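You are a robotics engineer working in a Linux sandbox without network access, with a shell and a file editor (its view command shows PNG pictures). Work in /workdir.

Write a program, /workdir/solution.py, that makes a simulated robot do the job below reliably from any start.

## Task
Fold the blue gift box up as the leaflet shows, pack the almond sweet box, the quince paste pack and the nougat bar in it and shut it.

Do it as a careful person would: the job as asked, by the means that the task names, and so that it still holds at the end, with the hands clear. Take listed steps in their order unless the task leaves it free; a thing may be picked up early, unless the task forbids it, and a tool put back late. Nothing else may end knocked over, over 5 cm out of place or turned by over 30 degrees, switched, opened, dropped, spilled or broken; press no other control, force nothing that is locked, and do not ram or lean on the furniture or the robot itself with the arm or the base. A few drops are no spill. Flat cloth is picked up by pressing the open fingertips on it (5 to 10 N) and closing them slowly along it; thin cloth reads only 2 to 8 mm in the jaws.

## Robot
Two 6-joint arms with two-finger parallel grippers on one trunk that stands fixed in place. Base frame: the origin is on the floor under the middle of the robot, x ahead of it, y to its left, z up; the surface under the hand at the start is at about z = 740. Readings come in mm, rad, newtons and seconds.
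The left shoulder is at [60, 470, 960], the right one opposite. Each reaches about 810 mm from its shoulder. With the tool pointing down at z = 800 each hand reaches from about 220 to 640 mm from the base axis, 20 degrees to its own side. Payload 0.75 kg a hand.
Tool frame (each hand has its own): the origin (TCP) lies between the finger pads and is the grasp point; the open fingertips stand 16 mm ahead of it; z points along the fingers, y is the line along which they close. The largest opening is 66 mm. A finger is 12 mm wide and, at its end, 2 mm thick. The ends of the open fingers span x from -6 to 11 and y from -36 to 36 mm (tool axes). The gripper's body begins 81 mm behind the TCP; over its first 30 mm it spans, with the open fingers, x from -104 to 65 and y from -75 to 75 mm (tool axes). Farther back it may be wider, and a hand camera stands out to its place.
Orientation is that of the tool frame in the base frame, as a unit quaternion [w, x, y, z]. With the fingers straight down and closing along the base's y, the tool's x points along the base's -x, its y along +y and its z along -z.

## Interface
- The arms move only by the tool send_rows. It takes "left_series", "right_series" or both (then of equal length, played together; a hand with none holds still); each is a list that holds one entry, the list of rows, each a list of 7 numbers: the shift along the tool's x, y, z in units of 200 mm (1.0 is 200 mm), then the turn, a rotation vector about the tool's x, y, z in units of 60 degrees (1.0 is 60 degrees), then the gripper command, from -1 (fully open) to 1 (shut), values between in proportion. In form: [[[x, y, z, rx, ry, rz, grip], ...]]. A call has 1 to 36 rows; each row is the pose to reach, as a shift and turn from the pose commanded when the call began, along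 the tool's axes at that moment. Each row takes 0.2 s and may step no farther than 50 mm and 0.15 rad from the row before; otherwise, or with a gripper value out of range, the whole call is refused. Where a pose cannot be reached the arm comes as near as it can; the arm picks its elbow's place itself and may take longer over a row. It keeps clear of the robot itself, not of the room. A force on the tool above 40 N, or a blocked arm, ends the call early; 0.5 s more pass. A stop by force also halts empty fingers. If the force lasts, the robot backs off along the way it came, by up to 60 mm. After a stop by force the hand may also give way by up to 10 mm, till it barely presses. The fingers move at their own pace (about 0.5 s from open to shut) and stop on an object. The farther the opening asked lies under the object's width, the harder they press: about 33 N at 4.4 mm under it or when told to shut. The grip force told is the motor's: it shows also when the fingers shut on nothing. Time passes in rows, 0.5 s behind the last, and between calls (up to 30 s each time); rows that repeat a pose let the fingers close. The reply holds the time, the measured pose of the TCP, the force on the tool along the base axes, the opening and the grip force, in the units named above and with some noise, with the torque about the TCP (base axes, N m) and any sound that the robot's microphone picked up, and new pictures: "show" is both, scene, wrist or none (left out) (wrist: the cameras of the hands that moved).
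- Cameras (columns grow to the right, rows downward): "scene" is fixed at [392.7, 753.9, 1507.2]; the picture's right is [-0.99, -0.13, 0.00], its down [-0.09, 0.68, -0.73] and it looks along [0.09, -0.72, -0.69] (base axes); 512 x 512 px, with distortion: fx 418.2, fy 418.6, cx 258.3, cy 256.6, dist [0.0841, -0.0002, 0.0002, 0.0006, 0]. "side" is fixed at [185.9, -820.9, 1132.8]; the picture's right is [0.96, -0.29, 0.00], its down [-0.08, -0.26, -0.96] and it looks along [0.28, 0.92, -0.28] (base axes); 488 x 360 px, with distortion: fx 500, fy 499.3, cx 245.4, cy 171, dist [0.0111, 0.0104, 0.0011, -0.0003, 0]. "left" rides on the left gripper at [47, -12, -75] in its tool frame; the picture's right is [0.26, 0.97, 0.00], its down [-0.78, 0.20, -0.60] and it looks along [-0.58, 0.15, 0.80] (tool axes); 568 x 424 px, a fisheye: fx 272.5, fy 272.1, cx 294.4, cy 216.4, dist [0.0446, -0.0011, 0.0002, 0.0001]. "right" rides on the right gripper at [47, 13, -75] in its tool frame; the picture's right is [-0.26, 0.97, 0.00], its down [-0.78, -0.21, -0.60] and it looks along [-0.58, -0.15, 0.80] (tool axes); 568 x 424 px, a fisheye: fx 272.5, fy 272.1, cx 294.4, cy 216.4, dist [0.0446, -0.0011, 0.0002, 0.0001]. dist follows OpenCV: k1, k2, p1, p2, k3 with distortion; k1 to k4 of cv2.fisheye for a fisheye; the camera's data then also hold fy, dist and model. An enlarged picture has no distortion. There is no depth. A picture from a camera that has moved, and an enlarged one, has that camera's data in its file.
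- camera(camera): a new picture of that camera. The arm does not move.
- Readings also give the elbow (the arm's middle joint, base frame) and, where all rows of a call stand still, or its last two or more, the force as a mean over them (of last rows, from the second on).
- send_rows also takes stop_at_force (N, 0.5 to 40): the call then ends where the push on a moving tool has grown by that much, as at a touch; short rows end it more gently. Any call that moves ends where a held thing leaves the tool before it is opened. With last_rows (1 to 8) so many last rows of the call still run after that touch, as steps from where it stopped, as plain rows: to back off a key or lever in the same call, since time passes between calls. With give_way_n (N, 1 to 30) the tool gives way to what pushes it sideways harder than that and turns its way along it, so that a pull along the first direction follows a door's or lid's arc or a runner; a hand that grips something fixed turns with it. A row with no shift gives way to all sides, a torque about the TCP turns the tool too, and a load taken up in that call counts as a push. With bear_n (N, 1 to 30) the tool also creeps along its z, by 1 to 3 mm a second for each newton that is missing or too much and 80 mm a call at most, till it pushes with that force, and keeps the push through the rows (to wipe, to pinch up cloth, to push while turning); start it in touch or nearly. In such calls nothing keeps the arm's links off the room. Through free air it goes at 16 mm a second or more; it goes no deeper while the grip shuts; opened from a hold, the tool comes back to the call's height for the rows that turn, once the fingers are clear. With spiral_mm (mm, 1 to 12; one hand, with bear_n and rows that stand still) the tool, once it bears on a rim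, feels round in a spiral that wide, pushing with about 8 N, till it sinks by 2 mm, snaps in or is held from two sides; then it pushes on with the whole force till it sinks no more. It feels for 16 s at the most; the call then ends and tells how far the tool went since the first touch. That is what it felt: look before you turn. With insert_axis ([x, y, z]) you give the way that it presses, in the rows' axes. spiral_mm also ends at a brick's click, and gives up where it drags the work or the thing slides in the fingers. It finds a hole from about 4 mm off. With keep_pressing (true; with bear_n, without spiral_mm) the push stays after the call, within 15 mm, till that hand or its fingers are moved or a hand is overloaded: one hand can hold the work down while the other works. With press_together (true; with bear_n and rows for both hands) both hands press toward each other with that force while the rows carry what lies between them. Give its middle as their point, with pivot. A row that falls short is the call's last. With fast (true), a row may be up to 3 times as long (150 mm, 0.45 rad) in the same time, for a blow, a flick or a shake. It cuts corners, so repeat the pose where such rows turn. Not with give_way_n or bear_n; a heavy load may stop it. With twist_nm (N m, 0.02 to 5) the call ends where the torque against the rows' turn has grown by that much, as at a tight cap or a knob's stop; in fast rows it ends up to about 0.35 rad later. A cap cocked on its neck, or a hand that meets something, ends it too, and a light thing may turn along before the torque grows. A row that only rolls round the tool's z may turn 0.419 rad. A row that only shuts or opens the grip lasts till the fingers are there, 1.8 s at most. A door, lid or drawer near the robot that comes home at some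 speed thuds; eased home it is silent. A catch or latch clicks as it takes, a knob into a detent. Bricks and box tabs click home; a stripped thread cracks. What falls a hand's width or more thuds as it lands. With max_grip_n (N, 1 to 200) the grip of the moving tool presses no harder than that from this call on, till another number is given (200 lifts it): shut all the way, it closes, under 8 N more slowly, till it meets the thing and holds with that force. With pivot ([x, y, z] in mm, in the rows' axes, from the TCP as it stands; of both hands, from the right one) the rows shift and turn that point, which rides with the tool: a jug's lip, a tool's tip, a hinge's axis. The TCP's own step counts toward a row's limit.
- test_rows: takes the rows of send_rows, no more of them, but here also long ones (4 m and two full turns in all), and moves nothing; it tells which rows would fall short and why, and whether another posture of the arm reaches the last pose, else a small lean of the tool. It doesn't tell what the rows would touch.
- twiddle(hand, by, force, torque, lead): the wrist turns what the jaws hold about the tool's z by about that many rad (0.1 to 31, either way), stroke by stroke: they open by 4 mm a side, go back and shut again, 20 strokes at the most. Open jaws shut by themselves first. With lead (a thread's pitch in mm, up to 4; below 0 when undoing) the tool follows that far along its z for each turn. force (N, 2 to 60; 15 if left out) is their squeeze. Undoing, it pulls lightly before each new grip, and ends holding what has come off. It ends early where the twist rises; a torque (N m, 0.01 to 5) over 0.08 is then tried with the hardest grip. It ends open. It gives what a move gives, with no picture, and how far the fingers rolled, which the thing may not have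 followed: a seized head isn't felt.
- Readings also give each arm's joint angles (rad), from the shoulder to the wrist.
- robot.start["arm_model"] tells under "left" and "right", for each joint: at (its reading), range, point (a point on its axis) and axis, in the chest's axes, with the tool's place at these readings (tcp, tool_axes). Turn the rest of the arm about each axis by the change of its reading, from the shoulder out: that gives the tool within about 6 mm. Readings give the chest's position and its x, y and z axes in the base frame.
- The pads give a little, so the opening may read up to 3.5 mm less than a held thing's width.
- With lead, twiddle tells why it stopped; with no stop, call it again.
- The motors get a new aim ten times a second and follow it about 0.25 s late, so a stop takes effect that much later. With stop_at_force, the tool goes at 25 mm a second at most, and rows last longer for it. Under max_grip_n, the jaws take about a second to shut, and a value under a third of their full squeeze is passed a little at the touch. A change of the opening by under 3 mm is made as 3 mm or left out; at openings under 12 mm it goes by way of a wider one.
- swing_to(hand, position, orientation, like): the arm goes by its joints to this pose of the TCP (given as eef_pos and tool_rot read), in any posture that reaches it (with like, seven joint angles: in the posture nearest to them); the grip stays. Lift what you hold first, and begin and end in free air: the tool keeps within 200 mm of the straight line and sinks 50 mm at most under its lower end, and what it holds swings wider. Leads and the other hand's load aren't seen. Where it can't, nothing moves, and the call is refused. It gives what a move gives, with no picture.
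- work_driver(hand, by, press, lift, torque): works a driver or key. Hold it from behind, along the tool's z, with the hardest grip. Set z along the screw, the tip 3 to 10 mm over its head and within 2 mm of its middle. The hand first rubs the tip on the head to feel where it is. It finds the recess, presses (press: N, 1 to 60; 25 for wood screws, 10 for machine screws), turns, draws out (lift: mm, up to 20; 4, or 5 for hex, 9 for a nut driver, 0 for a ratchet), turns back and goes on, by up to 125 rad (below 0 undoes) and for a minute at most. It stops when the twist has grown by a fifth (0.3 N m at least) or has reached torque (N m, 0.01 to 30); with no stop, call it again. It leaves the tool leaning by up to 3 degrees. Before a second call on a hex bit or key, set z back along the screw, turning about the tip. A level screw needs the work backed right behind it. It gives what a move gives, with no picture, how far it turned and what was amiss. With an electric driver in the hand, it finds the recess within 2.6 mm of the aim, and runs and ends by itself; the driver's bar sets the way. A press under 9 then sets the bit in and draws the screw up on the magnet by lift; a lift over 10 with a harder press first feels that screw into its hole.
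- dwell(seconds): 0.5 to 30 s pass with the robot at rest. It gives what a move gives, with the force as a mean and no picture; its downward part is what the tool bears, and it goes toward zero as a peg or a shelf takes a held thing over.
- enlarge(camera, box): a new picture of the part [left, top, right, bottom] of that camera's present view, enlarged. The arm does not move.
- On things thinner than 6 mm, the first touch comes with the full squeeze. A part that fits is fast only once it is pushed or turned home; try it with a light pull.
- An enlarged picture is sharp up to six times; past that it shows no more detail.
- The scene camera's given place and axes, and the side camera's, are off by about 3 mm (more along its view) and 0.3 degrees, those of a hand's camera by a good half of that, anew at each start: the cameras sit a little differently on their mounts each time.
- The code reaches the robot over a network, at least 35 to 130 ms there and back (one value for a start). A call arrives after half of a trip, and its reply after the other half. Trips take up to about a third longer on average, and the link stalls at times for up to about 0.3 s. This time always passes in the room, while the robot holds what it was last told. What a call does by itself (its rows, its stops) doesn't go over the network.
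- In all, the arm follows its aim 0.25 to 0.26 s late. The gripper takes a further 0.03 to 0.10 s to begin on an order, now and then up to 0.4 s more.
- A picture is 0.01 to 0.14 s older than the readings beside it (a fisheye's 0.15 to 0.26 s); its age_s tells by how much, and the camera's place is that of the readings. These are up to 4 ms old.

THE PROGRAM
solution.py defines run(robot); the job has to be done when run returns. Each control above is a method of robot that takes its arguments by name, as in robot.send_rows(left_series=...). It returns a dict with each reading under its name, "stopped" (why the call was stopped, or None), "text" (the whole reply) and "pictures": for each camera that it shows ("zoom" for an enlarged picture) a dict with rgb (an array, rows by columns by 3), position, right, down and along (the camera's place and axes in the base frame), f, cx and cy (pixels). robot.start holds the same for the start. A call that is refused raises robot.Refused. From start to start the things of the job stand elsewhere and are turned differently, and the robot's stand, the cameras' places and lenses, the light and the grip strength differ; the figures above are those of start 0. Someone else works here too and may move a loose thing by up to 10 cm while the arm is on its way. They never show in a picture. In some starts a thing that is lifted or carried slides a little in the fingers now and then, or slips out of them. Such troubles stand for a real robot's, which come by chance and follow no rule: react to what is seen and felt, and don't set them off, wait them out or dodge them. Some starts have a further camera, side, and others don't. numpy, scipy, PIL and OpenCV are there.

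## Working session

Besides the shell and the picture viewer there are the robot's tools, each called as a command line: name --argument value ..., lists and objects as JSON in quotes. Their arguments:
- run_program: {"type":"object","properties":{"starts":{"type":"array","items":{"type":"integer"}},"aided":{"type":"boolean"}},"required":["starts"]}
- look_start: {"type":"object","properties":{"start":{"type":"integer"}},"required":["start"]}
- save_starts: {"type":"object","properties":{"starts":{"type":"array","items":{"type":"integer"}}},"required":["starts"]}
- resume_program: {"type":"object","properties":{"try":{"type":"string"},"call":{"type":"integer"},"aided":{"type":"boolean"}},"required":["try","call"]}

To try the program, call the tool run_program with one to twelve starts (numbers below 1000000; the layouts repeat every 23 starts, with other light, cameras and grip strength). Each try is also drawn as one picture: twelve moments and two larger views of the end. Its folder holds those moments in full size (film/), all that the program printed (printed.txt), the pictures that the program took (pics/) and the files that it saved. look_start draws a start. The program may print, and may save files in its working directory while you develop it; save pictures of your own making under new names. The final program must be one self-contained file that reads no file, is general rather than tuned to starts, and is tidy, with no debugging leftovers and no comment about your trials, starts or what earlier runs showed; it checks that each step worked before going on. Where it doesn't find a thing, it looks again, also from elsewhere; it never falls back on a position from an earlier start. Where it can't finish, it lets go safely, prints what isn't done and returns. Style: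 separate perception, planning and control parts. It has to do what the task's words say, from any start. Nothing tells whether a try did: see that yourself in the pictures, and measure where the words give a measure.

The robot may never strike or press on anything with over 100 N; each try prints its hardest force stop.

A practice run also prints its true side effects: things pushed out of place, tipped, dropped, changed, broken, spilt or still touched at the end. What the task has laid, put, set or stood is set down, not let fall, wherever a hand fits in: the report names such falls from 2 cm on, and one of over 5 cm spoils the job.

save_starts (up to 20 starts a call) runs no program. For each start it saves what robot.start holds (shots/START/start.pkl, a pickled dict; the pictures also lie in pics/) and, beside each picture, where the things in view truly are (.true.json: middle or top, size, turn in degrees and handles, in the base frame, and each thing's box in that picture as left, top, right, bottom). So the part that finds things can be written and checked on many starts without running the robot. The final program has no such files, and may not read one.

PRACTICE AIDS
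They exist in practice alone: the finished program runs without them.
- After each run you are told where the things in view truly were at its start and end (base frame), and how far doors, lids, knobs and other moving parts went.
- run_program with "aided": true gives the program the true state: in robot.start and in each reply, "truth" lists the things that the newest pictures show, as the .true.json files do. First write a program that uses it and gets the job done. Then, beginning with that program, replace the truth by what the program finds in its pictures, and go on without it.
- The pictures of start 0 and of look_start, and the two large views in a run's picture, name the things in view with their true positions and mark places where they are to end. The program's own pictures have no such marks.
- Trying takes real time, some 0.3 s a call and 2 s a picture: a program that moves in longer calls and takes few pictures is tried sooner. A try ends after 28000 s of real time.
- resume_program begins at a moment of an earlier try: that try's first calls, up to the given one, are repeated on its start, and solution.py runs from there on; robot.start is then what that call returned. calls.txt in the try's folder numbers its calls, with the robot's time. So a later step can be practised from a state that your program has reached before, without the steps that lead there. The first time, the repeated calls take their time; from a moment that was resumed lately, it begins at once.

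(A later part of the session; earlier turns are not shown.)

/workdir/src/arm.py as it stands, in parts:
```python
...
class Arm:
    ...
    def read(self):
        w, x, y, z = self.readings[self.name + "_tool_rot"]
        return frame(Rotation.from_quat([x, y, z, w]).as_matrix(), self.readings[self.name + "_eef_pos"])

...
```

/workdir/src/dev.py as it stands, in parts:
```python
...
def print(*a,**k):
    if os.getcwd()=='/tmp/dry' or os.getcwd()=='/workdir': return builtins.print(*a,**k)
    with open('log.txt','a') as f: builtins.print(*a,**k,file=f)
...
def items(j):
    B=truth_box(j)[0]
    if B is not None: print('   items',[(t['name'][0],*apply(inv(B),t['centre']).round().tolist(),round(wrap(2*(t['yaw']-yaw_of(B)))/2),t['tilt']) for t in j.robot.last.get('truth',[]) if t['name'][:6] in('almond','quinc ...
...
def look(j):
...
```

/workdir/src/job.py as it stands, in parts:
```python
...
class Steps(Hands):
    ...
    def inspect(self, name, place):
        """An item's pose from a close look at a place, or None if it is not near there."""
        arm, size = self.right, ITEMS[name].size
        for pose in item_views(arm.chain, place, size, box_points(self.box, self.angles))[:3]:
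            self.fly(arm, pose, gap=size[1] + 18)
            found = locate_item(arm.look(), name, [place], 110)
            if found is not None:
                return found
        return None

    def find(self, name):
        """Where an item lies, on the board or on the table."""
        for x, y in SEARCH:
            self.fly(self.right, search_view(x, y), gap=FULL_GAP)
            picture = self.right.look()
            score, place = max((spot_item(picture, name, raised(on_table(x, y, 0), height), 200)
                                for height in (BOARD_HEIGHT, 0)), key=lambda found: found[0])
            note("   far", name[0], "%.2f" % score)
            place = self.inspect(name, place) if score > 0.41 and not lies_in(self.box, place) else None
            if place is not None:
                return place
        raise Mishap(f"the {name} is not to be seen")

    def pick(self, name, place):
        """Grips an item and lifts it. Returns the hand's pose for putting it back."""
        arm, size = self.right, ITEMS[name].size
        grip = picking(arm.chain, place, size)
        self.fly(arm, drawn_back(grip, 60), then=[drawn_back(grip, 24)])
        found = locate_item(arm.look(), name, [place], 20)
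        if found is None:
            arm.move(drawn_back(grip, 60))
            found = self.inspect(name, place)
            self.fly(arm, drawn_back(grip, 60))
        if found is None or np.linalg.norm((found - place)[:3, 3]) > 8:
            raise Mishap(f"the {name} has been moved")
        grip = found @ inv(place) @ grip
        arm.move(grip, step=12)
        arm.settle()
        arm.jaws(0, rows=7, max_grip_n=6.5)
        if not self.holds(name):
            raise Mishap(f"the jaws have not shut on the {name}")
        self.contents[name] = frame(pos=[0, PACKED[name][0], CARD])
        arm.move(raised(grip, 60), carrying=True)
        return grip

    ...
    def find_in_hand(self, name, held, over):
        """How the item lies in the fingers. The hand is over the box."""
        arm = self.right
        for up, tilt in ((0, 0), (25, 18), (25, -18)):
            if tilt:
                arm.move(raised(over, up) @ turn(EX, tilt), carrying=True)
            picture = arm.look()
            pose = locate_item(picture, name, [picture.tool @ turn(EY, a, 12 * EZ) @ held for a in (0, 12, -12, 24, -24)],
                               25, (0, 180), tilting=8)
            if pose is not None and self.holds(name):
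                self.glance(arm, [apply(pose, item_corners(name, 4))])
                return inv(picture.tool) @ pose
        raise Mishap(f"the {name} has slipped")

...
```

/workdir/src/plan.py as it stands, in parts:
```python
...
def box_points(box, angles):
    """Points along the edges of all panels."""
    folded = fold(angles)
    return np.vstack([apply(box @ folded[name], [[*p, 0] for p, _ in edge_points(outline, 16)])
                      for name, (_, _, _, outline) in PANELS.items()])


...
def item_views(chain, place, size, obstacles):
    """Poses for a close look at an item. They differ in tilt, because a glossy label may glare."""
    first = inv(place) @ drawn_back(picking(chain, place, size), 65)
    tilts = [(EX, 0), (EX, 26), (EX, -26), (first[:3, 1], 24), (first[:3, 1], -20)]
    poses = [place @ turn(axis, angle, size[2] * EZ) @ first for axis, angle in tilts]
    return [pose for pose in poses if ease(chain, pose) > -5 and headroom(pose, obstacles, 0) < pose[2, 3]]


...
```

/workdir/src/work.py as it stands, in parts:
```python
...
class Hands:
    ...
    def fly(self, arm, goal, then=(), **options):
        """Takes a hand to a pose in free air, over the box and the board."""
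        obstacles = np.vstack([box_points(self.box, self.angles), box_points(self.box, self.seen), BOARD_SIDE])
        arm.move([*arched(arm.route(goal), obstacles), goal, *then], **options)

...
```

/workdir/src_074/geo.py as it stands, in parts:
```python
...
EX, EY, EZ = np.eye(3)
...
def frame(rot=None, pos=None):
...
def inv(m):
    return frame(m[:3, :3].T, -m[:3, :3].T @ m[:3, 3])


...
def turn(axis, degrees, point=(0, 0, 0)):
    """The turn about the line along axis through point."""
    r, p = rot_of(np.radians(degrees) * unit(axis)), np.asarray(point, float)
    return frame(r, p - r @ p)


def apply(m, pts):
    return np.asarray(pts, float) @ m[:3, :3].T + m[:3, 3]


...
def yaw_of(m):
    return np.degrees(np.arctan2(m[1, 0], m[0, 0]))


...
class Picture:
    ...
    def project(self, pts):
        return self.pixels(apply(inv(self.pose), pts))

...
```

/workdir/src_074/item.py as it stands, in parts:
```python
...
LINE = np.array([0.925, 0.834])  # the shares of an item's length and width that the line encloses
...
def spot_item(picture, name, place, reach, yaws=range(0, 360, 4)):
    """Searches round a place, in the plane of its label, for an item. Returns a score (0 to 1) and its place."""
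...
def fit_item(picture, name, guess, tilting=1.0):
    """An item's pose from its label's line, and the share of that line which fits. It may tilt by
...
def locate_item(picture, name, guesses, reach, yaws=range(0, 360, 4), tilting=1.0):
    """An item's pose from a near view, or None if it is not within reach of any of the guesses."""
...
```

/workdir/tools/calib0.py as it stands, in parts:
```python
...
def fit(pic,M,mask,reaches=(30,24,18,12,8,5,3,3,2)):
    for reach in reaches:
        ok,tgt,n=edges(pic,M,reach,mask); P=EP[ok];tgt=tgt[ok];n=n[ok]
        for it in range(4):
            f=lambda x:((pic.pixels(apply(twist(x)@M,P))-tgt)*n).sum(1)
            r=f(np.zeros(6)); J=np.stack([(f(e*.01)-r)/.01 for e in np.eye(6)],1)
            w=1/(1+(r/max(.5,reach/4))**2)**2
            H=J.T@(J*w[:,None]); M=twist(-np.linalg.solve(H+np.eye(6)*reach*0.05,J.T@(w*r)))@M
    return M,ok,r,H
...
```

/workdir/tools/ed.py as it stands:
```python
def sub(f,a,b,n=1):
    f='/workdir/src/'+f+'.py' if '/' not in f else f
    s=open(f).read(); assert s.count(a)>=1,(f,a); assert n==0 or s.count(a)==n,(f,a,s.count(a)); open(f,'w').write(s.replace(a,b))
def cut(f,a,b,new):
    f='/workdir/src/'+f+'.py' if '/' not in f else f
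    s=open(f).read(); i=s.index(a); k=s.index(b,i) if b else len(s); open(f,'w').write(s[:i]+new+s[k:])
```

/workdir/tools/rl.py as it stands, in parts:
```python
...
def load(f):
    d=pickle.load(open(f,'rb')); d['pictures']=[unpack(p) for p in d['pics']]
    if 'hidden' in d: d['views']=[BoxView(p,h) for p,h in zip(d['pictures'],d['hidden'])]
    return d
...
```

```bash
cd /workdir; for s in 11 22 24 18 21; do echo == $s; grep "drag" runs/075_start$s/trace.txt | cut -c1-100 | tail -14; done; cat src/item.py
```

```text
== 11
#159 drag:8 r [-39 -75   8] e [3 0 1] F [-12   4  13] g0/18.0 dB [1 0 0]  
#160 drag:8 r [-39 -75   8] e [3 0 1] F [ 5 -2  6] g0/17.9 dB [1 0 0]  
#175 drag:7 l [112  73  12] e [ 0 -1  3] F [-1 -1  2] g0/18.5 dB [1 1 0]  
#176 drag:8 l [113  74   4] e [1 1 1] F [ 1 -1 12] g0/17.9 dB [1 1 0]  
#177 drag:8 l [113  74   3] e [1 0 0] F [ 4  7 22] g0/17.7 dB [1 1 0]  
#179 drag:7 r [-44 -76  10] e [-2 -1 -2] F [-10   2   3] g0/17.8 dB [1 1 0]  
#180 drag:8 r [-41 -75   8] e [ 1 -1  1] F [-13   4  13] g0/17.4 dB [1 1 0]  
#181 drag:8 r [-41 -75   8] e [ 1 -1  1] F [ 7 -3  6] g0/17.6 dB [1 1 0]  
#196 drag:7 l [112  72  10] e [ 0 -2  1] F [ 1 -1  1] g0/16.6 dB [0 1 0]  
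#197 drag:8 l [112  74   3] e [0 0 0] F [ 0 -3 12] g0/16.4 dB [0 1 0]  
#198 drag:8 l [112  74   3] e [0 0 0] F [ 1  3 15] g0/16.6 dB [0 1 0]  
#200 drag:7 r [-43 -78  11] e [-1 -3 -2] F [-9  3  2] g0/17.4 dB [0 1 0]  
#201 drag:8 r [-42 -77   8] e [-1 -2  1] F [-6  0 11] g0/17.6 dB [0 1 0]  
#202 drag:8 r [-42 -77   8] e [ 0 -2  1] F [-13   4  20] g0/17.7 dB [0 1 0]  
== 22
#116 drag:8 r [-41 -70   7] e [1 0 0] F [-4 -9 11] g0/19.7 dB [0 0 0]  
#117 drag:8 r [-41 -70   7] e [1 0 0] F [ 4  6 11] g0/20.2 dB [0 0 0]  
#130 drag:7 l [113  73  11] e [ 1 -1  2] F [ 1 -2  2] g0/19.9 dB [1 0 1]  
#131 drag:8 l [113  74   3] e [1 0 0] F [ 2  0 18] g0/20.4 dB [1 0 1]  
#132 drag:8 l [113  74   3] e [1 0 0] F [ 1  1 18] g0/20.4 dB [1 0 1]  
#134 drag:7 r [-44 -75  12] e [-2  0 -1] F [-9  4  3] g0/20.6 dB [1 0 1]  RR=-0
#135 drag:8 r [-41 -76   7] e [ 1 -1  0] F [-7  2 11] g0/20.5 dB [1 0 1]  
#136 drag:8 r [-41 -76   7] e [ 0 -1  0] F [ 6 -2  8] g0/20.5 dB [1 0 1]  
#151 drag:7 l [113  75  10] e [1 1 1] F [ 0 -1  3] g0/20.6 dB [ 0 -1  0]  
#152 drag:8 l [113  75   4] e [1 1 1] F [ 4  8 18] g0/20.5 dB [ 0 -1  0]  
#153 drag:8 l [113  75   4] e [1 1 1] F [ 0  2 16] g0/20.3 dB [ 0 -1  0]  
#155 drag:7 r [-43 -75  11] e [-1  0 -2] F [-8  3  2] g0/19.7 dB [ 0 -1  0]  
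#156 drag:8 r [-42 -75   7] e [ 0 -1  0] F [-7  3 12] g0/20.8 dB [ 0 -1  0]  
#157 drag:8 r [-42 -75   7] e [ 0 -1  0] F [-9  3 18] g0/20.5 dB [ 0 -1  0]  
== 24
#116 drag:8 r [-41 -70   7] e [1 0 0] F [-1 -6 13] g0/24.1 dB [1 0 0]  
#117 drag:8 r [-41 -70   6] e [1 0 0] F [-3 -7 18] g0/24.1 dB [1 0 0]  
#130 drag:7 l [111  75   9] e [-1  1  0] F [-1 -2  2] g0/22.9 dB [0 0 0]  
#131 drag:8 l [113  77   3] e [1 3 0] F [ 0  6 13] g0/22.9 dB [0 0 0]  
#132 drag:8 l [113  77   3] e [1 3 0] F [ 1  9 20] g0/23.3 dB [0 0 0]  
#134 drag:7 r [-43 -76  11] e [-1 -2 -1] F [-10   2   2] g0/25.7 dB [0 0 0]  
#135 drag:8 r [-40 -76   9] e [ 2 -2  2] F [-7  2 12] g0/25.7 dB [0 0 0]  
#136 drag:8 r [-40 -76   9] e [ 2 -2  2] F [ 8 -3  7] g0/26.0 dB [0 0 0]  
#151 drag:7 l [112  74  10] e [0 0 1] F [-2 -2  1] g0/26.0 dB [1 1 0]  
#152 drag:8 l [113  75   3] e [1 1 0] F [ 1  2 15] g0/26.2 dB [1 1 0]  
#153 drag:8 l [112  75   3] e [0 1 0] F [ 1  5 13] g0/25.8 dB [1 1 0]  
#155 drag:7 r [-43 -76  12] e [-1 -2 -1] F [-9  3  3] g0/26.0 dB [1 1 0]  
#156 drag:8 r [-41 -76   8] e [ 1 -2  2] F [-8  2 13] g0/26.2 dB [1 1 0]  
#157 drag:8 r [-41 -77   8] e [ 1 -2  1] F [-5  0 16] g0/25.6 dB [1 1 0]  
== 18
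#60 drag:8 r [   3 -181    5] e [0 0 0] F [-2 -3 14] g0/20.3 dB [0 0 0]  
#61 drag:8 r [   3 -181    5] e [0 0 0] F [-6 -6 16] g0/20.2 dB [0 0 0]  
#112 drag:7 l [114  71  11] e [-1 -2  2] F [1 0 2] g0/20.1 dB [1 0 0]  
#113 drag:8 l [113  73   4] e [-2  0  1] F [-9  4 14] g0/20.0 dB [1 0 0]  
#114 drag:8 l [113  73   4] e [-1  0  1] F [-8  2 17] g0/20.1 dB [1 0 0]  
#116 drag:7 r [-41 -69  13] e [0 1 2] F [ 0 -2  2] g0/20.5 dB [1 0 0]  
#117 drag:8 r [-42 -70   6] e [0 0 1] F [-1 -3 10] g0/20.6 dB [1 0 0]  
#118 drag:8 r [-42 -70   6] e [0 0 0] F [-1 -2 18] g0/20.4 dB [1 0 0]  
#136 drag:7 l [112  74  10] e [0 0 1] F [ 0 -2  2] g0/20.7 dB [0 1 0]  
#137 drag:8 l [113  75   3] e [1 1 0] F [ 1  2 14] g0/20.3 dB [0 1 0]  
#138 drag:8 l [113  75   3] e [1 1 0] F [ 2  6 17] g0/20.7 dB [0 1 0]  
#140 drag:7 r [-42 -74   9] e [-1  0 -3] F [-9  1  3] g0/20.6 dB [0 1 0]  
#141 drag:8 r [-41 -73   8] e [0 1 1] F [-6  1 10] g0/20.2 dB [0 1 0]  
#142 drag:8 r [-41 -73   7] e [1 1 1] F [-14   3  22] g0/20.3 dB [0 1 0]  
== 21
#108 drag:8 r [  37 -130    5] e [-1 -1  0] F [ 1 -7 13] g0/25.2 dB [0 1 0]  
#109 drag:8 r [  37 -130    5] e [-1 -1  0] F [ 0 -8 19] g0/25.6 dB [0 1 0]  
#160 drag:7 l [111  74  10] e [-3  1  1] F [1 1 2] g0/26.0 dB [0 0 0]  
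#161 drag:8 l [116  73   5] e [ 1 -1  2] F [-7  3 16] g0/25.6 dB [2 0 0]  
#162 drag:8 l [116  73   5] e [ 1 -1  2] F [ 0  0 18] g0/25.8 dB [2 0 0]  
#164 drag:7 r [-40 -72  10] e [ 1 -1 -2] F [-3 -9  3] g0/25.7 dB [3 0 0]  
#165 drag:8 r [-40 -70   7] e [2 0 1] F [-1 -6 12] g0/26.2 dB [3 0 0]  
#166 drag:8 r [-40 -70   7] e [2 0 1] F [ 0 -1 16] g0/25.5 dB [3 0 0]  
#179 drag:7 l [112  73   9] e [ 0 -1  0] F [ 0 -1  2] g0/25.7 dB [1 0 0]  
#180 drag:8 l [112  75   4] e [0 1 1] F [ 0  2 15] g0/25.6 dB [1 0 0]  
#181 drag:8 l [112  75   4] e [0 1 1] F [ 0  3 18] g0/26.1 dB [1 0 0]  
#183 drag:7 r [-41 -76  11] e [ 1 -1 -2] F [-9  4  3] g0/25.9 dB [1 0 0]  
#184 drag:8 r [-41 -76   8] e [ 1 -1  2] F [-2  0 10] g0/26.3 dB [1 0 0]  
#185 drag:8 r [-40 -75   8] e [ 1 -1  1] F [ 8 -3 13] g0/26.6 dB [1 0 0]  


# ---------------------------------------------------------------- perception: the sweets
# Each has a label on top: two rows of lettering, as (half length, lower edge, upper edge), inside a dark
# line. tint is log(red / green), log(green / blue) of the label's paper.
Item = namedtuple("Item", "size rows tint")
ITEMS = {"almond sweet box": Item((80, 45, 18), ((31, 2, 10), (26, -13, -7)), (0.05, 0.48)),
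         "quince paste pack": Item((70, 40, 18), ((27, 0, 11), (22, -11, -7)), (0.29, 0.65)),
         "nougat bar": Item((95, 30, 20), ((36, -2, 10), (31, -9, -4)), (0.02, 0.0))}
LINE = np.array([0.925, 0.834])  # the shares of an item's length and width that the line encloses


def item_corners(name, margin=0):
    """In the item's frame, which has its origin under the item's middle and x along it."""
    length, width, height = ITEMS[name].size
    return cuboid(np.array([-length / 2, -width / 2, 0]) - margin, np.array([length / 2, width / 2, height]) + margin)


def label_maps(picture, plane, half):
    """What a picture shows on a plane, in millimetres so far round its origin: the strength of fine
    dark strokes, and the tint of what lies between them."""
    ticks = np.arange(-half, half + 1.0)
    px = picture.project(apply(plane, np.stack([*np.meshgrid(ticks, ticks), np.zeros(2 * ticks.shape)], -1)))
    rgb = picture.sample(cv2.GaussianBlur(picture.rgb.astype(np.float32), (3, 3), 0.5), px) + 12
    paper = cv2.morphologyEx(rgb, cv2.MORPH_CLOSE, np.ones((5, 5)))
    clear = picture.holds(px) & (picture.sample(finger_mask(picture, 5), px) < 0.5)
    return (1 - rgb[..., 1] / paper[..., 1]) * clear, np.log(paper[..., :2] / paper[..., 1:])


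def label_pattern(name):
    """How dark the label is, millimetre by millimetre."""
    (length, width, _), rows, _ = ITEMS[name]
    x, y = np.abs(np.arange(-(length // 2), length // 2 + 1)), np.arange(-(width // 2), width // 2 + 1)[:, None]
    outside = np.maximum(x - LINE[0] * length / 2, np.abs(y) - LINE[1] * width / 2)
    pattern = np.clip(1 - np.abs(outside), 0, 1)
    for half, low, high in rows:
        pattern += 0.4 * (x <= half) * (y > low) * (y <= high)
    return cv2.GaussianBlur(pattern.astype(np.float32), (0, 0), 1.2)


def spot_item(picture, name, place, reach, yaws=range(0, 360, 4)):
    """Searches round a place, in the plane of its label, for an item. Returns a score (0 to 1) and its place."""
    (length, _, height), _, tint = ITEMS[name]
    half, pattern, best = int(reach + 0.6 * length), label_pattern(name), (0, place)
    ink, tints = label_maps(picture, place @ frame(pos=height * EZ), half)
    alike = np.exp(-np.square((cv2.blur(tints, (15, 15)) - tint) / (0.2, 0.4)).sum(-1) / 2)
    maps = np.dstack([cv2.GaussianBlur(ink, (0, 0), 1.2), 0.4 + 0.6 * alike]).astype(np.float32)
    size, (y, x) = pattern.shape[::-1], np.array(pattern.shape) // 2
    for yaw in yaws:
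        ink, alike = cv2.split(cv2.warpAffine(maps, cv2.getRotationMatrix2D((half, half), yaw, 1), maps.shape[:2]))
        spread = np.sqrt(np.abs(cv2.blur(ink ** 2, size) - cv2.blur(ink, size) ** 2) + 0.015 ** 2)
        match = cv2.matchTemplate(ink, (pattern - pattern.mean()) / pattern.std() / pattern.size, cv2.TM_CCORR)
        _, score, _, at = cv2.minMaxLoc(match * (alike / spread)[y:-y, x:-x])
        if score > best[0]:
            best = (score, place @ turn(EZ, yaw) @ frame(pos=[at[0] + x - half, at[1] + y - half, 0]))
    return best


def fit_item(picture, name, guess, tilting=1.0):
    """An item's pose from its label's line, and the share of that line which fits. It may tilt by
    about so many degrees from the guess."""
    length, width, height = ITEMS[name].size
    x, y = LINE * (length, width) / 2
    points, normals = map(np.array, zip(*edge_points(np.array([(x, y), (-x, y), (-x, -y), (x, -y)]), 2.5)))
    straight = (np.abs(points) < (x - 2, y - 2)).any(1)
    points, normals = (np.c_[a[straight], np.zeros(straight.sum())] for a in (points, normals))
    green, hidden = picture.rgb[..., 1].astype(np.float32) + 12, finger_mask(picture, 1)
    label, spread = guess @ frame(pos=height * EZ), np.array([10, 10, 5, 1.75 * tilting, 1.75 * tilting, 15])
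    state, t, eye = np.zeros(6), np.arange(-9, 9.01, 0.25), picture.pose[:3, 3]
    for reach in (5, 4, 3, 2, 1.5):
        lines = apply(label @ twist(state), points[:, None] + t[:, None] * normals[:, None])
        px = picture.project(lines)
        value = cv2.GaussianBlur(picture.sample(green, px), (5, 1), 1)
        ink = 1 - value / cv2.morphologyEx(value, cv2.MORPH_CLOSE, np.ones((1, 15)))
        peaks = (ink > 0.1) & (ink >= cv2.dilate(ink, np.ones((1, 7)))) & (np.abs(t) <= reach)
        merit = np.where(peaks, np.minimum(ink, 0.3) - 0.03 * np.abs(t - 1), -1)
        i, k = np.arange(len(points)), np.argmax(merit, axis=1)
        showing = picture.holds(px[i, k]) & (picture.sample(hidden, px)[i, k] < 0.5)
        found = peaks[i, k] & showing

        def misfit(s):
            back = inv(label @ twist(s))
            start, ways = apply(back, eye), (lines[i, k][found] - eye) @ back[:3, :3].T
            return ((start - ways * start[2] / ways[:, 2:] - points[found]) * normals[found]).sum(1)

        for _ in range(4):
            r = misfit(state)
            jac = np.stack([(misfit(state + 0.01 * e) - r) / 0.01 for e in np.eye(6)], 1)
            w = 1 / (1 + (r / (reach / 4)) ** 2)
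            state = state - np.linalg.solve(jac.T @ (jac * w[:, None]) + np.diag(spread ** -2.0),
                                            jac.T @ (w * r) + state / spread ** 2)
    fitting = (np.abs(misfit(state)) < 0.7).sum()
    return label @ twist(state) @ frame(pos=-height * EZ), fitting / max(showing.sum(), 0.7 * len(points))


def locate_item(picture, name, guesses, reach, yaws=range(0, 360, 4), tilting=1.0):
    """An item's pose from a near view, or None if it is not within reach of any of the guesses."""
    score, place = max((spot_item(picture, name, guess, reach, yaws) for guess in guesses), key=lambda found: found[0])
    if place[:3, 0] @ guesses[0][:3, 0] < 0:
        place = place @ turn(EZ, 180)
    pose, share = fit_item(picture, name, place, tilting)
    note("   item", name[0], "%.2f %.2f" % (score, share))
    return pose if score > 0.42 and share > 0.6 else None


def spot_lump(picture, box, known):
    """The area (mm^2) and the place of what lies in the box, apart from the known bodies."""
    u, v = np.meshgrid(np.arange(-50, 51.0), np.arange(-74, 75.0))
    px = picture.project(apply(box, np.stack([u, v, np.full_like(u, 18)], -1)))
    covered = finger_mask(picture)
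    for corners in known:
        fill_hull(covered, picture, corners)
    rgb = picture.sample(cv2.GaussianBlur(picture.rgb, (5, 5), 1), px)
    lump = (blue_share(rgb) < 0.5) & (rgb[..., 0] > 35) & (picture.sample(covered, px) < 0.5) & picture.holds(px)
    lump = cv2.morphologyEx(lump.astype(np.uint8), cv2.MORPH_OPEN, np.ones((13, 13), np.uint8)) > 0
    return lump.sum(), frame(pos=[u[lump].mean(), v[lump].mean(), CARD] if lump.any() else None)
```

```bash
cd /workdir; grep -h "stop \|  ! .*\(reach\|short\|body\)" runs/075_*/log.txt | cut -c1-150; grep -B2 -A2 "stop " runs/075_start24/log.txt | cut -c1-150; echo; grep "drag" runs/074_start20/trace.txt | tail -8| cut -c1-100; grep -c "stop " runs/07[134]_*/log.txt | grep -v ":0"; grep -h "item\|far " runs/075_*/log.txt | sort | awk '{print $1,$2,$3,$4}' | awk '{k=$1" "$2; a[k]=a[k]" "$3"/"$4} END{for(k in a) print k,a[k]}' | sed 's/0\././g'; ls runs/075_start20 | grep item | head -20
```

```text
   ! 63 left hand out of reach, approached as far as the arm can: row 1 (row 1: the arm can't take
   stop 119 row 21 (right hand): the force on the tool passed its limit at 4
   stop 253 row 9 (right hand): the force on the tool passed its limit at 40
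#225 377,165,86 0.98  e(-1 -1 0) front=95 LFE=-40(-4) RFE=-40
#240 387,106,90 0.98  e(-1 -1 -0) 
   stop 253 row 9 (right hand): the force on the tool passed its limit at 40
#272 383,116,90 0.97  e(1 -1 0) back=93 LBE=-43 lid=-33 RBE=-43(+25) tuck=10
== 2 t=526

#365 drag:8 r [-46 -81  10] e [ 0 -3  3] F [0 3 9] g0/25.0 dB [ 103   56 -140]  
#366 drag:8 r [-45 -81  10] e [ 1 -3  3] F [ 0 -4 16] g0/24.5 dB [ 103   56 -140]  
#386 drag:7 l [109  76  11] e [0 0 1] F [-1  0  2] g0/25.1 dB [ 104   56 -141]  
#387 drag:8 l [109  76  11] e [0 1 7] F [-1  1  2] g0/25.3 dB [ 104   56 -141]  
#388 drag:8 l [109  76  11] e [0 1 7] F [-1  1  2] g0/25.7 dB [ 104   56 -141]  
#390 drag:7 r [-47 -78  12] e [-1  0 -1] F [-1  9  3] g0/23.9 dB [ 104   56 -141]  
#391 drag:8 r [-45 -80   9] e [ 1 -2  3] F [-2 11 11] g0/23.9 dB [ 104   55 -140]  
#392 drag:8 r [-45 -80   9] e [ 1 -2  3] F [ 0 -2 18] g0/24.7 dB [ 104   55 -140]  
runs/071_start10/log.txt:1
runs/071_start5/log.txt:2
runs/071_start6/log.txt:6
runs/073_start12/log.txt:2
runs/073_start9/log.txt:1
runs/074_start14/log.txt:1
runs/074_start15/log.txt:1
items [('a',  .0,/-43.0, 1.0,/-37.0, 1.0,/-37.0, 1.0,/-37.0, 1.0,/-39.0, 1.0,/-39.0, 2.0,/-35.0, 2.0,/-35.0, 2.0,/-35.0, 2.0,/-37.0, 2.0,/-37.0, 2.0,/-4.0, 3.0,/-37.0, 3.0,/-37.0, 3.0,/-37.0, 3.0,/-41.0, 4.0,/-36.0, 4.0,/-37.0, 4.0,/-41.0, 5.0,/-36.0, 5.0,/-36.0, 5.0,/-36.0, 5.0,/-36.0, 5.0,/-37.0, 5.0,/-37.0, 5.0,/-39.0, 5.0,/-39.0, 5.0,/-39.0, 6.0,/-35.0, 6.0,/-35.0, 6.0,/-37.0, 6.0,/-37.0, 6.0,/-37.0, 6.0,/-38.0, 6.0,/-38.0,
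far n  .28/ .43/ .45/ .48/ .52/ .53/ .54/ .55/ .55/ .55/ .55/ .55/ .56/ .57/ .58/ .61/ .61/
far a  .32/ .37/ .38/ .38/ .41/ .52/ .62/ .64/ .65/ .65/ .66/ .67/ .68/ .68/ .73/ .79/
! 63  left/hand
far q  .46/ .64/ .65/ .66/ .67/ .68/ .68/ .70/ .70/ .71/ .71/ .75/ .76/
item n  .45/.72 .47/.73 .48/.73 .48/.90 .49/.70 .49/.74 .49/.90 .50/.17 .50/.17 .50/.17 .50/.20 .50/.65 .50/.73 .50/.73 .52/.88 .53/.89 .55/.71 .55/.89 .57/.71 .57/.71 .57/.71 .57/.71 .57/.93 .58/.71 .58/.72 .58/.88 .59/.71 .59/.84 .60/.90 .60/.93 .61/.89 .61/.90 .62/.90 .62/.92 .63/.90 .63/.91 .63/.96 .64/.90 .64/.90 .64/.90 .64/.95 .64/1.00 .65/.89 .65/.90 .65/.91 .65/.92 .68/.95
item a  .62/.76 .62/.82 .62/.91 .67/.99 .68/.82 .68/.83 .69/.82 .69/.82 .69/.84 .69/.95 .69/.96 .69/.99 .69/1.00 .72/.86 .72/.91 .72/1.00 .74/1.00 .75/.95 .75/1.00 .75/1.00 .76/1.00 .76/1.00 .76/1.00 .77/.96 .77/1.00 .78/1.00 .78/1.00 .78/1.00 .78/1.00 .79/.95 .79/1.00 .80/.96 .80/1.00 .81/1.00 .81/1.00 .82/.96
item q  .35/.04 .43/.00 .43/.01 .44/.00 .45/.76 .47/1.00 .49/.54 .49/.82 .49/.90 .50/.90 .54/.89 .57/.84 .57/1.00 .59/1.00 .60/1.00 .62/1.00 .63/.85 .63/1.00 .64/.87 .64/.88 .64/.93 .64/1.00 .67/.97 .67/1.00 .68/.89 .68/1.00 .70/1.00 .70/1.00 .70/1.00 .72/1.00 .72/1.00 .72/1.00 .73/1.00 .73/1.00 .73/1.00 .74/.94 .74/1.00 .75/1.00 .75/1.00 .78/1.00 .79/1.00
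item_0488.pkl
item_0505.pkl
item_0508.pkl
item_0511.pkl
item_0514.pkl
item_0521.pkl
item_0523.pkl
item_0541.pkl
item_0544.pkl
item_0547.pkl
item_0554.pkl
item_0556.pkl
item_0572.pkl
item_0575.pkl
item_0578.pkl
item_0582.pkl
item_0598.pkl
item_0601.pkl
item_0604.pkl
item_0608.pkl
```

```bash
cd /workdir; cat tools/rl.py; cat > /tmp/it.py <<'E'
exec(open('/workdir/tools/rl.py').read())
import glob
fs=[f for f in sorted(glob.glob('/workdir/runs/075_start20/item_*.pkl')) if 568<int(f[-8:-4])<596]
ims=[]
for f in fs[:4]:
    r=pickle.load(open(f,'rb')); d=dict(r['pics'][0]); im=cv2.imdecode(np.frombuffer(d['rgb'],np.uint8),1); ims.append(im[...,::-1]); print(f,{k:(v[0][:3,3].round(),round(yaw_of(v[0]))) for k,v in r['items'].items()})
cv2.imwrite('/tmp/it.png',np.vstack([np.hstack(ims[:2]),np.hstack(ims[2:4])]))
E
python3 /tmp/it.py
```

```text
"""replay of recorded looks"""
import sys,glob,time
exec(open('/workdir/tools/lib.py').read())
def unpack(d):
    p=Picture.__new__(Picture); p.__dict__.update(d); p.rgb=cv2.imdecode(np.frombuffer(d['rgb'],np.uint8),1); return p
def load(f):
    d=pickle.load(open(f,'rb')); d['pictures']=[unpack(p) for p in d['pics']]
    if 'hidden' in d: d['views']=[BoxView(p,h) for p,h in zip(d['pictures'],d['hidden'])]
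    return d
def overlay(v,box,angles):
    im=v.picture.rgb[...,::-1].copy(); dr=v.draw(box,angles,1); e=cv2.morphologyEx(dr,cv2.MORPH_GRADIENT,np.ones((2,2),np.uint8))>0
    im[v.clear<.5]//=2; im[e]=(0,0,255); return im
def errs(d,out):
    b,a,s=out; e=inv(d['box'])@b; A={k:v for k,v in d['true'].items() if k in PANELS}
    return 'e(%.0f %.0f %.0f) %.3f '%(*e[:2,3],yaw_of(e),s)+' '.join(f'{short(k)}{a[k]-v:+.0f}' for k,v in A.items() if abs(a[k]-v)>5 and not k.endswith('rim'))
if __name__=='__main__':
    d=load(sys.argv[1]); A={**d['args'][1],**{k:v for k,v in d['true'].items() if k in PANELS}}
    print('args',np.r_[d['args'][0][:2,3],yaw_of(d['args'][0])],{short(k):round(v) for k,v in d['args'][1].items() if abs(v)>1},d['args'][3]); print('true',np.r_[d['box'][:2,3],yaw_of(d['box'])],{short(k):round(v) for k,v in d['true'].items() if abs(v)>1})
    t=time.time(); d['out']=track_box(d['views'],*d['args']); print(time.time()-t)
    print(errs(d,d['out']),'dis',disagreement(d['views'],*d['out'][:2]),'true',disagreement(d['views'],d['box'],A))
    r=refine_box(d['views'],d['box'],A,d['args'][2]); print('from truth',errs(d,(*r,0)),disagreement(d['views'],*r))
    cv2.imwrite('/workdir/view/m.png',np.vstack([np.hstack([overlay(v,*s) for v in d['views'][:2]]) for s in(d['out'][:2],r)]))Traceback (most recent call last):
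  File "/tmp/it.py", line 1, in <module>
    exec(open('/workdir/tools/rl.py').read())
    ~~~~^^^^^^^^^^^^^^^^^^^^^^^^^^^^^^^^^^^^^
  File "<string>", line 17, in <module>
IndexError: list index out of range
```

View /tmp/it.png

```text
The path /tmp/it.png does not exist. Please provide a valid path.
```

```bash
cd /workdir; cat > /tmp/it.py <<'E'
__name__='x'
exec(open('/workdir/tools/rl.py').read())
ims=[]
for n in (572,575,578,582):
    r=load(f'/workdir/runs/075_start20/item_0{n}.pkl'); p=r['pictures'][0]; im=p.rgb[...,::-1].copy()
    T=r['items']['nougat bar'][0]
    if n>572:
        sc,pl=spot_item(p,'nougat bar',T,20)
        if pl[:3,0]@T[:3,0]<0: pl=pl@turn(EZ,180)
        po,sh=fit_item(p,'nougat bar',pl); p2,s2=fit_item(p,'nougat bar',T)
        print(n,round(sc,2),(inv(T)@pl)[:3,3].round(1),round(sh,2),(inv(T)@po)[:3,3].round(1),'from truth',round(s2,2),(inv(T)@p2)[:3,3].round(1))
        for P,c in((po,(0,0,255)),):
            x,y=LINE*(95,30)/2
            for q in p.project(apply(P,np.array([(a,b,20) for a in(-x,x) for b in(-y,y)]))): cv2.circle(im,tuple(q.round().astype(int)),2,c,-1)
    ims.append(im)
cv2.imwrite('/tmp/it.png',np.vstack([np.hstack(ims[:2]),np.hstack(ims[2:4])]))
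E
python3 /tmp/it.py; grep -n "#25[0-9]\|#24[5-9]" runs/075_start24/trace.txt | cut -c1-130; sed -n 119,121p runs/075_start18/calls.txt | cut -c1-200;  grep -h -B3 -A1 "item q 0.\(35\|43\|44\|49 0.54\)" runs/075_*/log.txt | cut -c1-150
```

```text
575 0.59 [ 3. -8.  0.] 0.71 [-4.  -7.6 14.4] from truth 0.29 [ 2.2 -1.6  0.6]
578 0.6 [ 3. -8.  0.] 0.9 [ 1.7 -7.8  2.2] from truth 0.24 [ 2.4 -1.8  0.8]
582 0.6 [ 2. -8.  0.] 0.71 [-5.1 -7.7 16.2] from truth 0.27 [ 2.  -1.7  0.5]
77:#245 hold_down:5 r [15 25 10] e [-1  0 -2] F [-8  5  2] g0/25.0 dB [1 1 0]  
78:#246 hold_down:6 r [16 24  6] e [0 0 0] F [-6  4 17] g0/24.8 dB [1 0 0]  
79:#247 hold_down:6 r [16 24  5] e [ 0 -1  0] F [ 2 -1 23] g0/25.3 dB [1 0 0]  
80:#249 take_lid:4 l [277  -1  27] e [-1 -1  1] F [-1  3  3] g56/0.1 dB [1 0 0]  
81:#251 take_lid:6 l [255   1  24] e [ 1  1 -1] F [ 1 -3 -3] g56/0.1 dB [1 0 0]  
82:#252 take_lid:7 l [229   2 102] e [ 1  2 -1] F [ 1 -3 -4] g56/0.5 dB [1 0 0]  back=12 lid=9 tuck=27
83:#255 take_lid:8 l [195  -4  80] e [ 6 -4  4] F [1 4 1] g56/0.5 dB [ 1 -1  0]  back=14 tuck=24
84:#256 take_lid:9 l [201  -2  54] e [ 1 -2  2] F [0 5 2] g2/32.9 dB [ 1 -1  0]  tuck=9
85:#258 raise_back:22 l [ 98  -4 138] e [ 4 -4  0] F [ 5  3 12] g2/32.5 dB [ 0 -2  0]  back=101 lid=-46
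86:#259 let_go:6 r [-19  48 100] e [0 0 3] F [ 8 -5 -1] g0/0.1 dB [ 0 -2  0]  
119 214.5 s send_rows
120 215.9 s send_rows
121 217.1 s send_rows
   lump 4302 [  2.2 -39.6]
   far q 0.68
   item q 0.57 0.84
   item q 0.35 0.04
   item q 0.63 0.85
--
#560 335,112,51 0.97  e(1 -0 0) 
   lump 4422 [ -2.5 -40.1]
   far q 0.71
   item q 0.49 0.54
   item q 0.73 1.00
--
#546 341,113,50 0.97  e(3 -0 -0) tuck=11(-8)
   lump 4168 [  1.8 -38.3]
   far q 0.46
   item q 0.43 0.00
   item q 0.44 0.00
   item q 0.43 0.01
   far q 0.68
```

View /tmp/it.png

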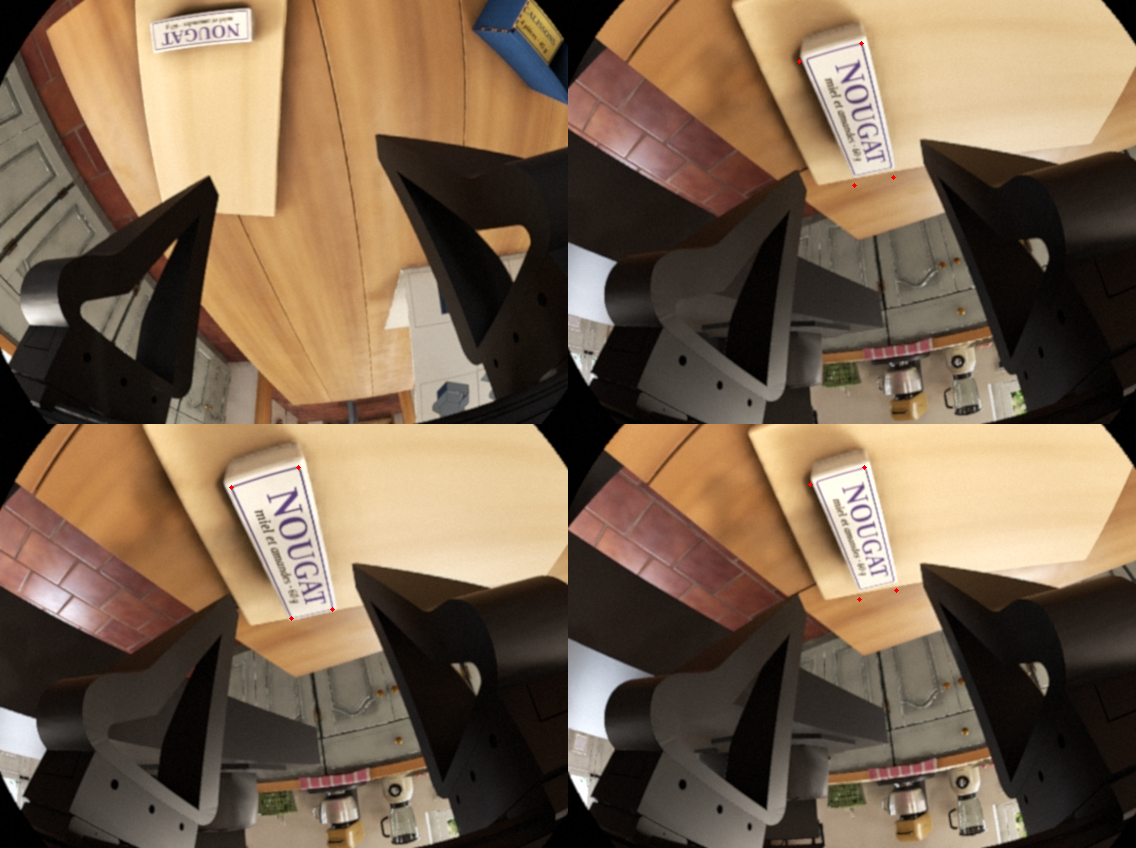

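```bash
cd /workdir; cat > /tmp/ed2.py <<'E'
exec(open('/workdir/tools/ed.py').read())
sub('item','''def fit_item(picture, name, guess, tilting=1.0):
    """An item's pose from its label's line, and the share of that line which fits. It may tilt by
    about so many degrees from the guess."""''','''def fit_item(picture, name, guess, tilting, reaches):
    """An item's pose from its label's line, and the share of that line which fits. It may tilt by
    about so many degrees from the guess; reaches tell how far off the line is sought in each round."""''')
sub('item','for reach in (5, 4, 3, 2, 1.5):','for reach in reaches:')
sub('item','''    """An item's pose from a near view, or None if it is not within reach of any of the guesses."""''',
'''    """An item's pose from a near view, and how well it fits (0 to 1). The pose is None if the item is
    not within reach of any of the guesses."""''')
cut('item','''    pose, share = fit_item(picture, name, place, tilting)''','def spot_lump','''    # The item's edge and the lettering run close beside the line, and may catch a single fit.
    pose, share = max((fit_item(picture, name, place @ frame(pos=shift * EY), tilting, reaches)
                       for reaches in ((5, 4, 3, 2, 1.5), (2, 2, 3, 2, 1.5)) for shift in (0, 1.2, -1.2)),
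                      key=lambda found: found[1])
    note("   item", name[0], "%.2f %.2f" % (score, share))
    return (pose, share) if score > 0.42 and share > 0.6 else (None, 0)


''')
cut('job','''        for pose in item_views(''','    def find(','''        best = (None, 0)
        for pose in item_views(arm.chain, place, size, box_points(self.box, self.angles))[:3]:
            self.fly(arm, pose, gap=size[1] + 18)
            best = max(best, locate_item(arm.look(), name, [place], 110), key=lambda found: found[1])
            if best[1] > 0.8:
                break
        return best[0]

''')
sub('job','found = locate_item(arm.look(), name, [place], 20)','found, _ = locate_item(arm.look(), name, [place], 20)')
sub('job','''            pose = locate_item(picture, name, [picture.tool @ turn(EY, a, 12 * EZ) @ held for a in (0, 12, -12, 24, -24)],
                               25, (0, 180), tilting=8)
''','''            guesses = [picture.tool @ turn(EY, angle, 12 * EZ) @ held for angle in (0, 12, -12, 24, -24)]
            pose, _ = locate_item(picture, name, guesses, 25, (0, 180), tilting=8)
''')
E
python3 /tmp/ed2.py; cat > /tmp/it2.py <<'E'
__name__='x'
exec(open('/workdir/tools/rl.py').read())
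from multiprocessing import Pool
note=lambda *a:None
def one(f):
    r=load(f); p=r['pictures'][0]; out=[]
    for name,(T,tilt) in r['items'].items():
        c=apply(inv(p.pose),T[:3,3]+20*EZ); 
        if not(60<np.linalg.norm(c)<215) or c[2]/np.linalg.norm(c)<.75 or T[2,3]<748 or T[2,3]>756 or np.linalg.norm(apply(inv(p.tool),T[:3,3])[1])>25: continue
        for dz in(0,-12):
            G=T.copy(); G[:3,3]+=(T[:3,3]+20*EZ-p.pose[:3,3])*dz/(T[2,3]+20-p.pose[2,3])
            sc,pl=spot_item(p,name,G,20)
            if pl[:3,0]@T[:3,0]<0: pl=pl@turn(EZ,180)
            o,s=fit_item(p,name,pl,1,(5,4,3,2,1.5)); n,s2=locate_item(p,name,[G],20)
            out.append((f[-26:],name[0],dz,round(sc,2),round(s,2),round((o-T)[2,3]),round(s2,2),None if n is None else round((n-T)[2,3])))
    return out
import multiprocessing as mp
fs=sorted(glob.glob('/workdir/runs/07[345]_start*/item_*.pkl')); print(len(fs))
import os,sys
k=int(sys.argv[1]); R=sum([one(f) for f in fs[k::8]],[])
pickle.dump(R,open(f'/tmp/R{k}.pkl','wb'))
E
nproc; for k in 0 1 2 3 4 5 6 7; do OMP_NUM_THREADS=1 timeout 200 python3 /tmp/it2.py $k & done; wait; python3 -c "
import pickle,numpy as np
R=sum([pickle.load(open(f'/tmp/R{k}.pkl','rb')) for k in range(8)],[]); print(len(R))
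for dz in (0,-12):
    S=[r for r in R if r[2]==dz]
    print(dz,'old ok',sum(r[3]>.42 and r[4]>.6 and abs(r[5])<7 for r in S),'bad',sum(r[3]>.42 and r[4]>.6 and abs(r[5])>=7 for r in S),'new ok',sum(r[7] is not None and abs(r[7])<7 for r in S),'bad',sum(r[7] is not None and abs(r[7])>=7 for r in S),len(S))
for r in sorted(R):
    if r[7] is None or abs(r[7])>=7 or r[6]<.8: print(*r)
" | head -70
```

```text
2
302
302
302
302
302
302
302
302
230
0 old ok 103 bad 9 new ok 112 bad 0 115
-12 old ok 46 bad 17 new ok 61 bad 10 115
/073_start10/item_0544.pkl a -12 0.5 0.32 -10 0 None
/073_start10/item_0547.pkl a -12 0.49 0.32 -11 0 None
/073_start10/item_0576.pkl q -12 0.46 0.38 -13 0 None
/073_start10/item_0579.pkl q -12 0.42 0.15 -12 0 None
/073_start10/item_0632.pkl q -12 0.41 0.07 -13 0 None
/073_start10/item_0684.pkl n -12 0.47 0.72 -9 0.72 -9
/073_start12/item_0597.pkl a -12 0.54 0.3 -12 0 None
/073_start12/item_0629.pkl q -12 0.5 0.37 -11 0 None
/073_start12/item_0654.pkl q -12 0.49 0.31 -11 0 None
/075_start11/item_0600.pkl a -12 0.51 0.24 -12 0 None
/075_start11/item_0603.pkl a -12 0.55 0.29 -9 0 None
/075_start11/item_0636.pkl q -12 0.49 0.4 -11 0 None
/075_start11/item_0669.pkl n -12 0.48 0.73 -9 0.74 -9
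/075_start13/item_0580.pkl a -12 0.51 0.38 -10 0 None
/075_start13/item_0583.pkl a -12 0.53 0.42 -12 0 None
/075_start13/item_0614.pkl q -12 0.34 0.22 -11 0 None
/075_start13/item_0614.pkl q 0 0.34 0.03 0 0 None
/075_start13/item_0652.pkl n -12 0.49 0.57 -11 0.72 1
/075_start13/item_0652.pkl n 0 0.58 0.71 2 0.71 2
/075_start18/item_0534.pkl a -12 0.51 0.55 -11 0 None
/075_start18/item_0538.pkl a -12 0.48 0.52 -19 0 None
/075_start18/item_0567.pkl q -12 0.41 0.13 -14 0 None
/075_start18/item_0567.pkl q 0 0.5 0.54 1 0 None
/075_start18/item_0573.pkl q -12 0.46 0.62 -9 0.62 -9
/075_start18/item_0602.pkl n -12 0.53 0.7 1 0.7 1
/075_start18/item_0602.pkl n 0 0.55 0.71 2 0.71 2
/075_start18/item_0605.pkl n -12 0.51 0.72 1 0.76 2
/075_start19/item_0535.pkl a -12 0.5 0.29 -11 0 None
/075_start19/item_0568.pkl q -12 0.49 0.32 -11 0.62 -18
/075_start20/item_0511.pkl a -12 0.51 0.26 -12 0 None
/075_start20/item_0514.pkl a -12 0.52 0.29 -7 0 None
/075_start20/item_0544.pkl q -12 0.45 0.18 -12 0 None
/075_start20/item_0547.pkl q -12 0.44 0.25 -10 0 None
/075_start20/item_0582.pkl n 0 0.6 0.71 16 0.79 2
/075_start20/item_0608.pkl n -12 0.48 0.37 6 0.79 1
/075_start21/item_0587.pkl a -12 0.53 0.29 -10 0 None
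/075_start21/item_0591.pkl a -12 0.5 0.61 -20 0.62 -20
/075_start21/item_0591.pkl a 0 0.59 0.76 1 0.76 1
/075_start21/item_0623.pkl q -12 0.44 0.5 -14 0 None
/075_start21/item_0626.pkl q -12 0.39 0.13 -12 0 None
/075_start21/item_0626.pkl q 0 0.45 0.76 0 0.76 0
/075_start21/item_0655.pkl n -12 0.49 0.72 -1 0.73 0
/075_start21/item_0655.pkl n 0 0.6 0.72 1 0.72 1
/075_start21/item_0658.pkl n -12 0.5 0.65 0 0.65 0
/075_start21/item_0658.pkl n 0 0.5 0.65 1 0.65 1
/075_start22/item_0530.pkl a -12 0.52 0.5 -8 0 None
/075_start22/item_0562.pkl q -12 0.45 0.15 -12 0 None
/075_start22/item_0590.pkl n -12 0.48 0.78 0 0.78 0
/075_start23/item_0504.pkl a -12 0.49 0.28 -12 0 None
/075_start23/item_0507.pkl a -12 0.53 0.61 -15 0.61 -15
/075_start23/item_0536.pkl q -12 0.43 0.09 -12 0 None
/075_start23/item_0539.pkl q -12 0.48 0.26 -10 0 None
/075_start23/item_0570.pkl n -12 0.52 0.71 -11 0.76 1
/075_start24/item_0521.pkl a -12 0.51 0.29 -11 0 None
/075_start24/item_0524.pkl a -12 0.53 0.26 -8 0 None
/075_start24/item_0570.pkl q -12 0.45 0.25 -10 0 None
/075_start24/item_0605.pkl n -12 0.44 0.77 2 0.77 2
/075_start28/item_0534.pkl a -12 0.52 0.44 -12 0 None
/075_start28/item_0537.pkl a -12 0.53 0.38 -12 0 None
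/075_start31/item_0650.pkl a -12 0.53 0.32 -7 0 None
/075_start31/item_0682.pkl q -12 0.44 0.47 -10 0.6 -19
s/073_start7/item_0570.pkl a -12 0.5 0.25 -11 0 None
s/073_start7/item_0573.pkl a -12 0.55 0.52 -18 0.65 -13
s/073_start7/item_0605.pkl q -12 0.41 1.0 1 0 None
s/073_start7/item_0608.pkl q -12 0.47 0.63 -16 0.71 -16
s/073_start7/item_0641.pkl n -12 0.44 0.67 -11 0.68 -11
s/073_start9/item_0550.pkl a -12 0.51 0.54 -9 0 None
```

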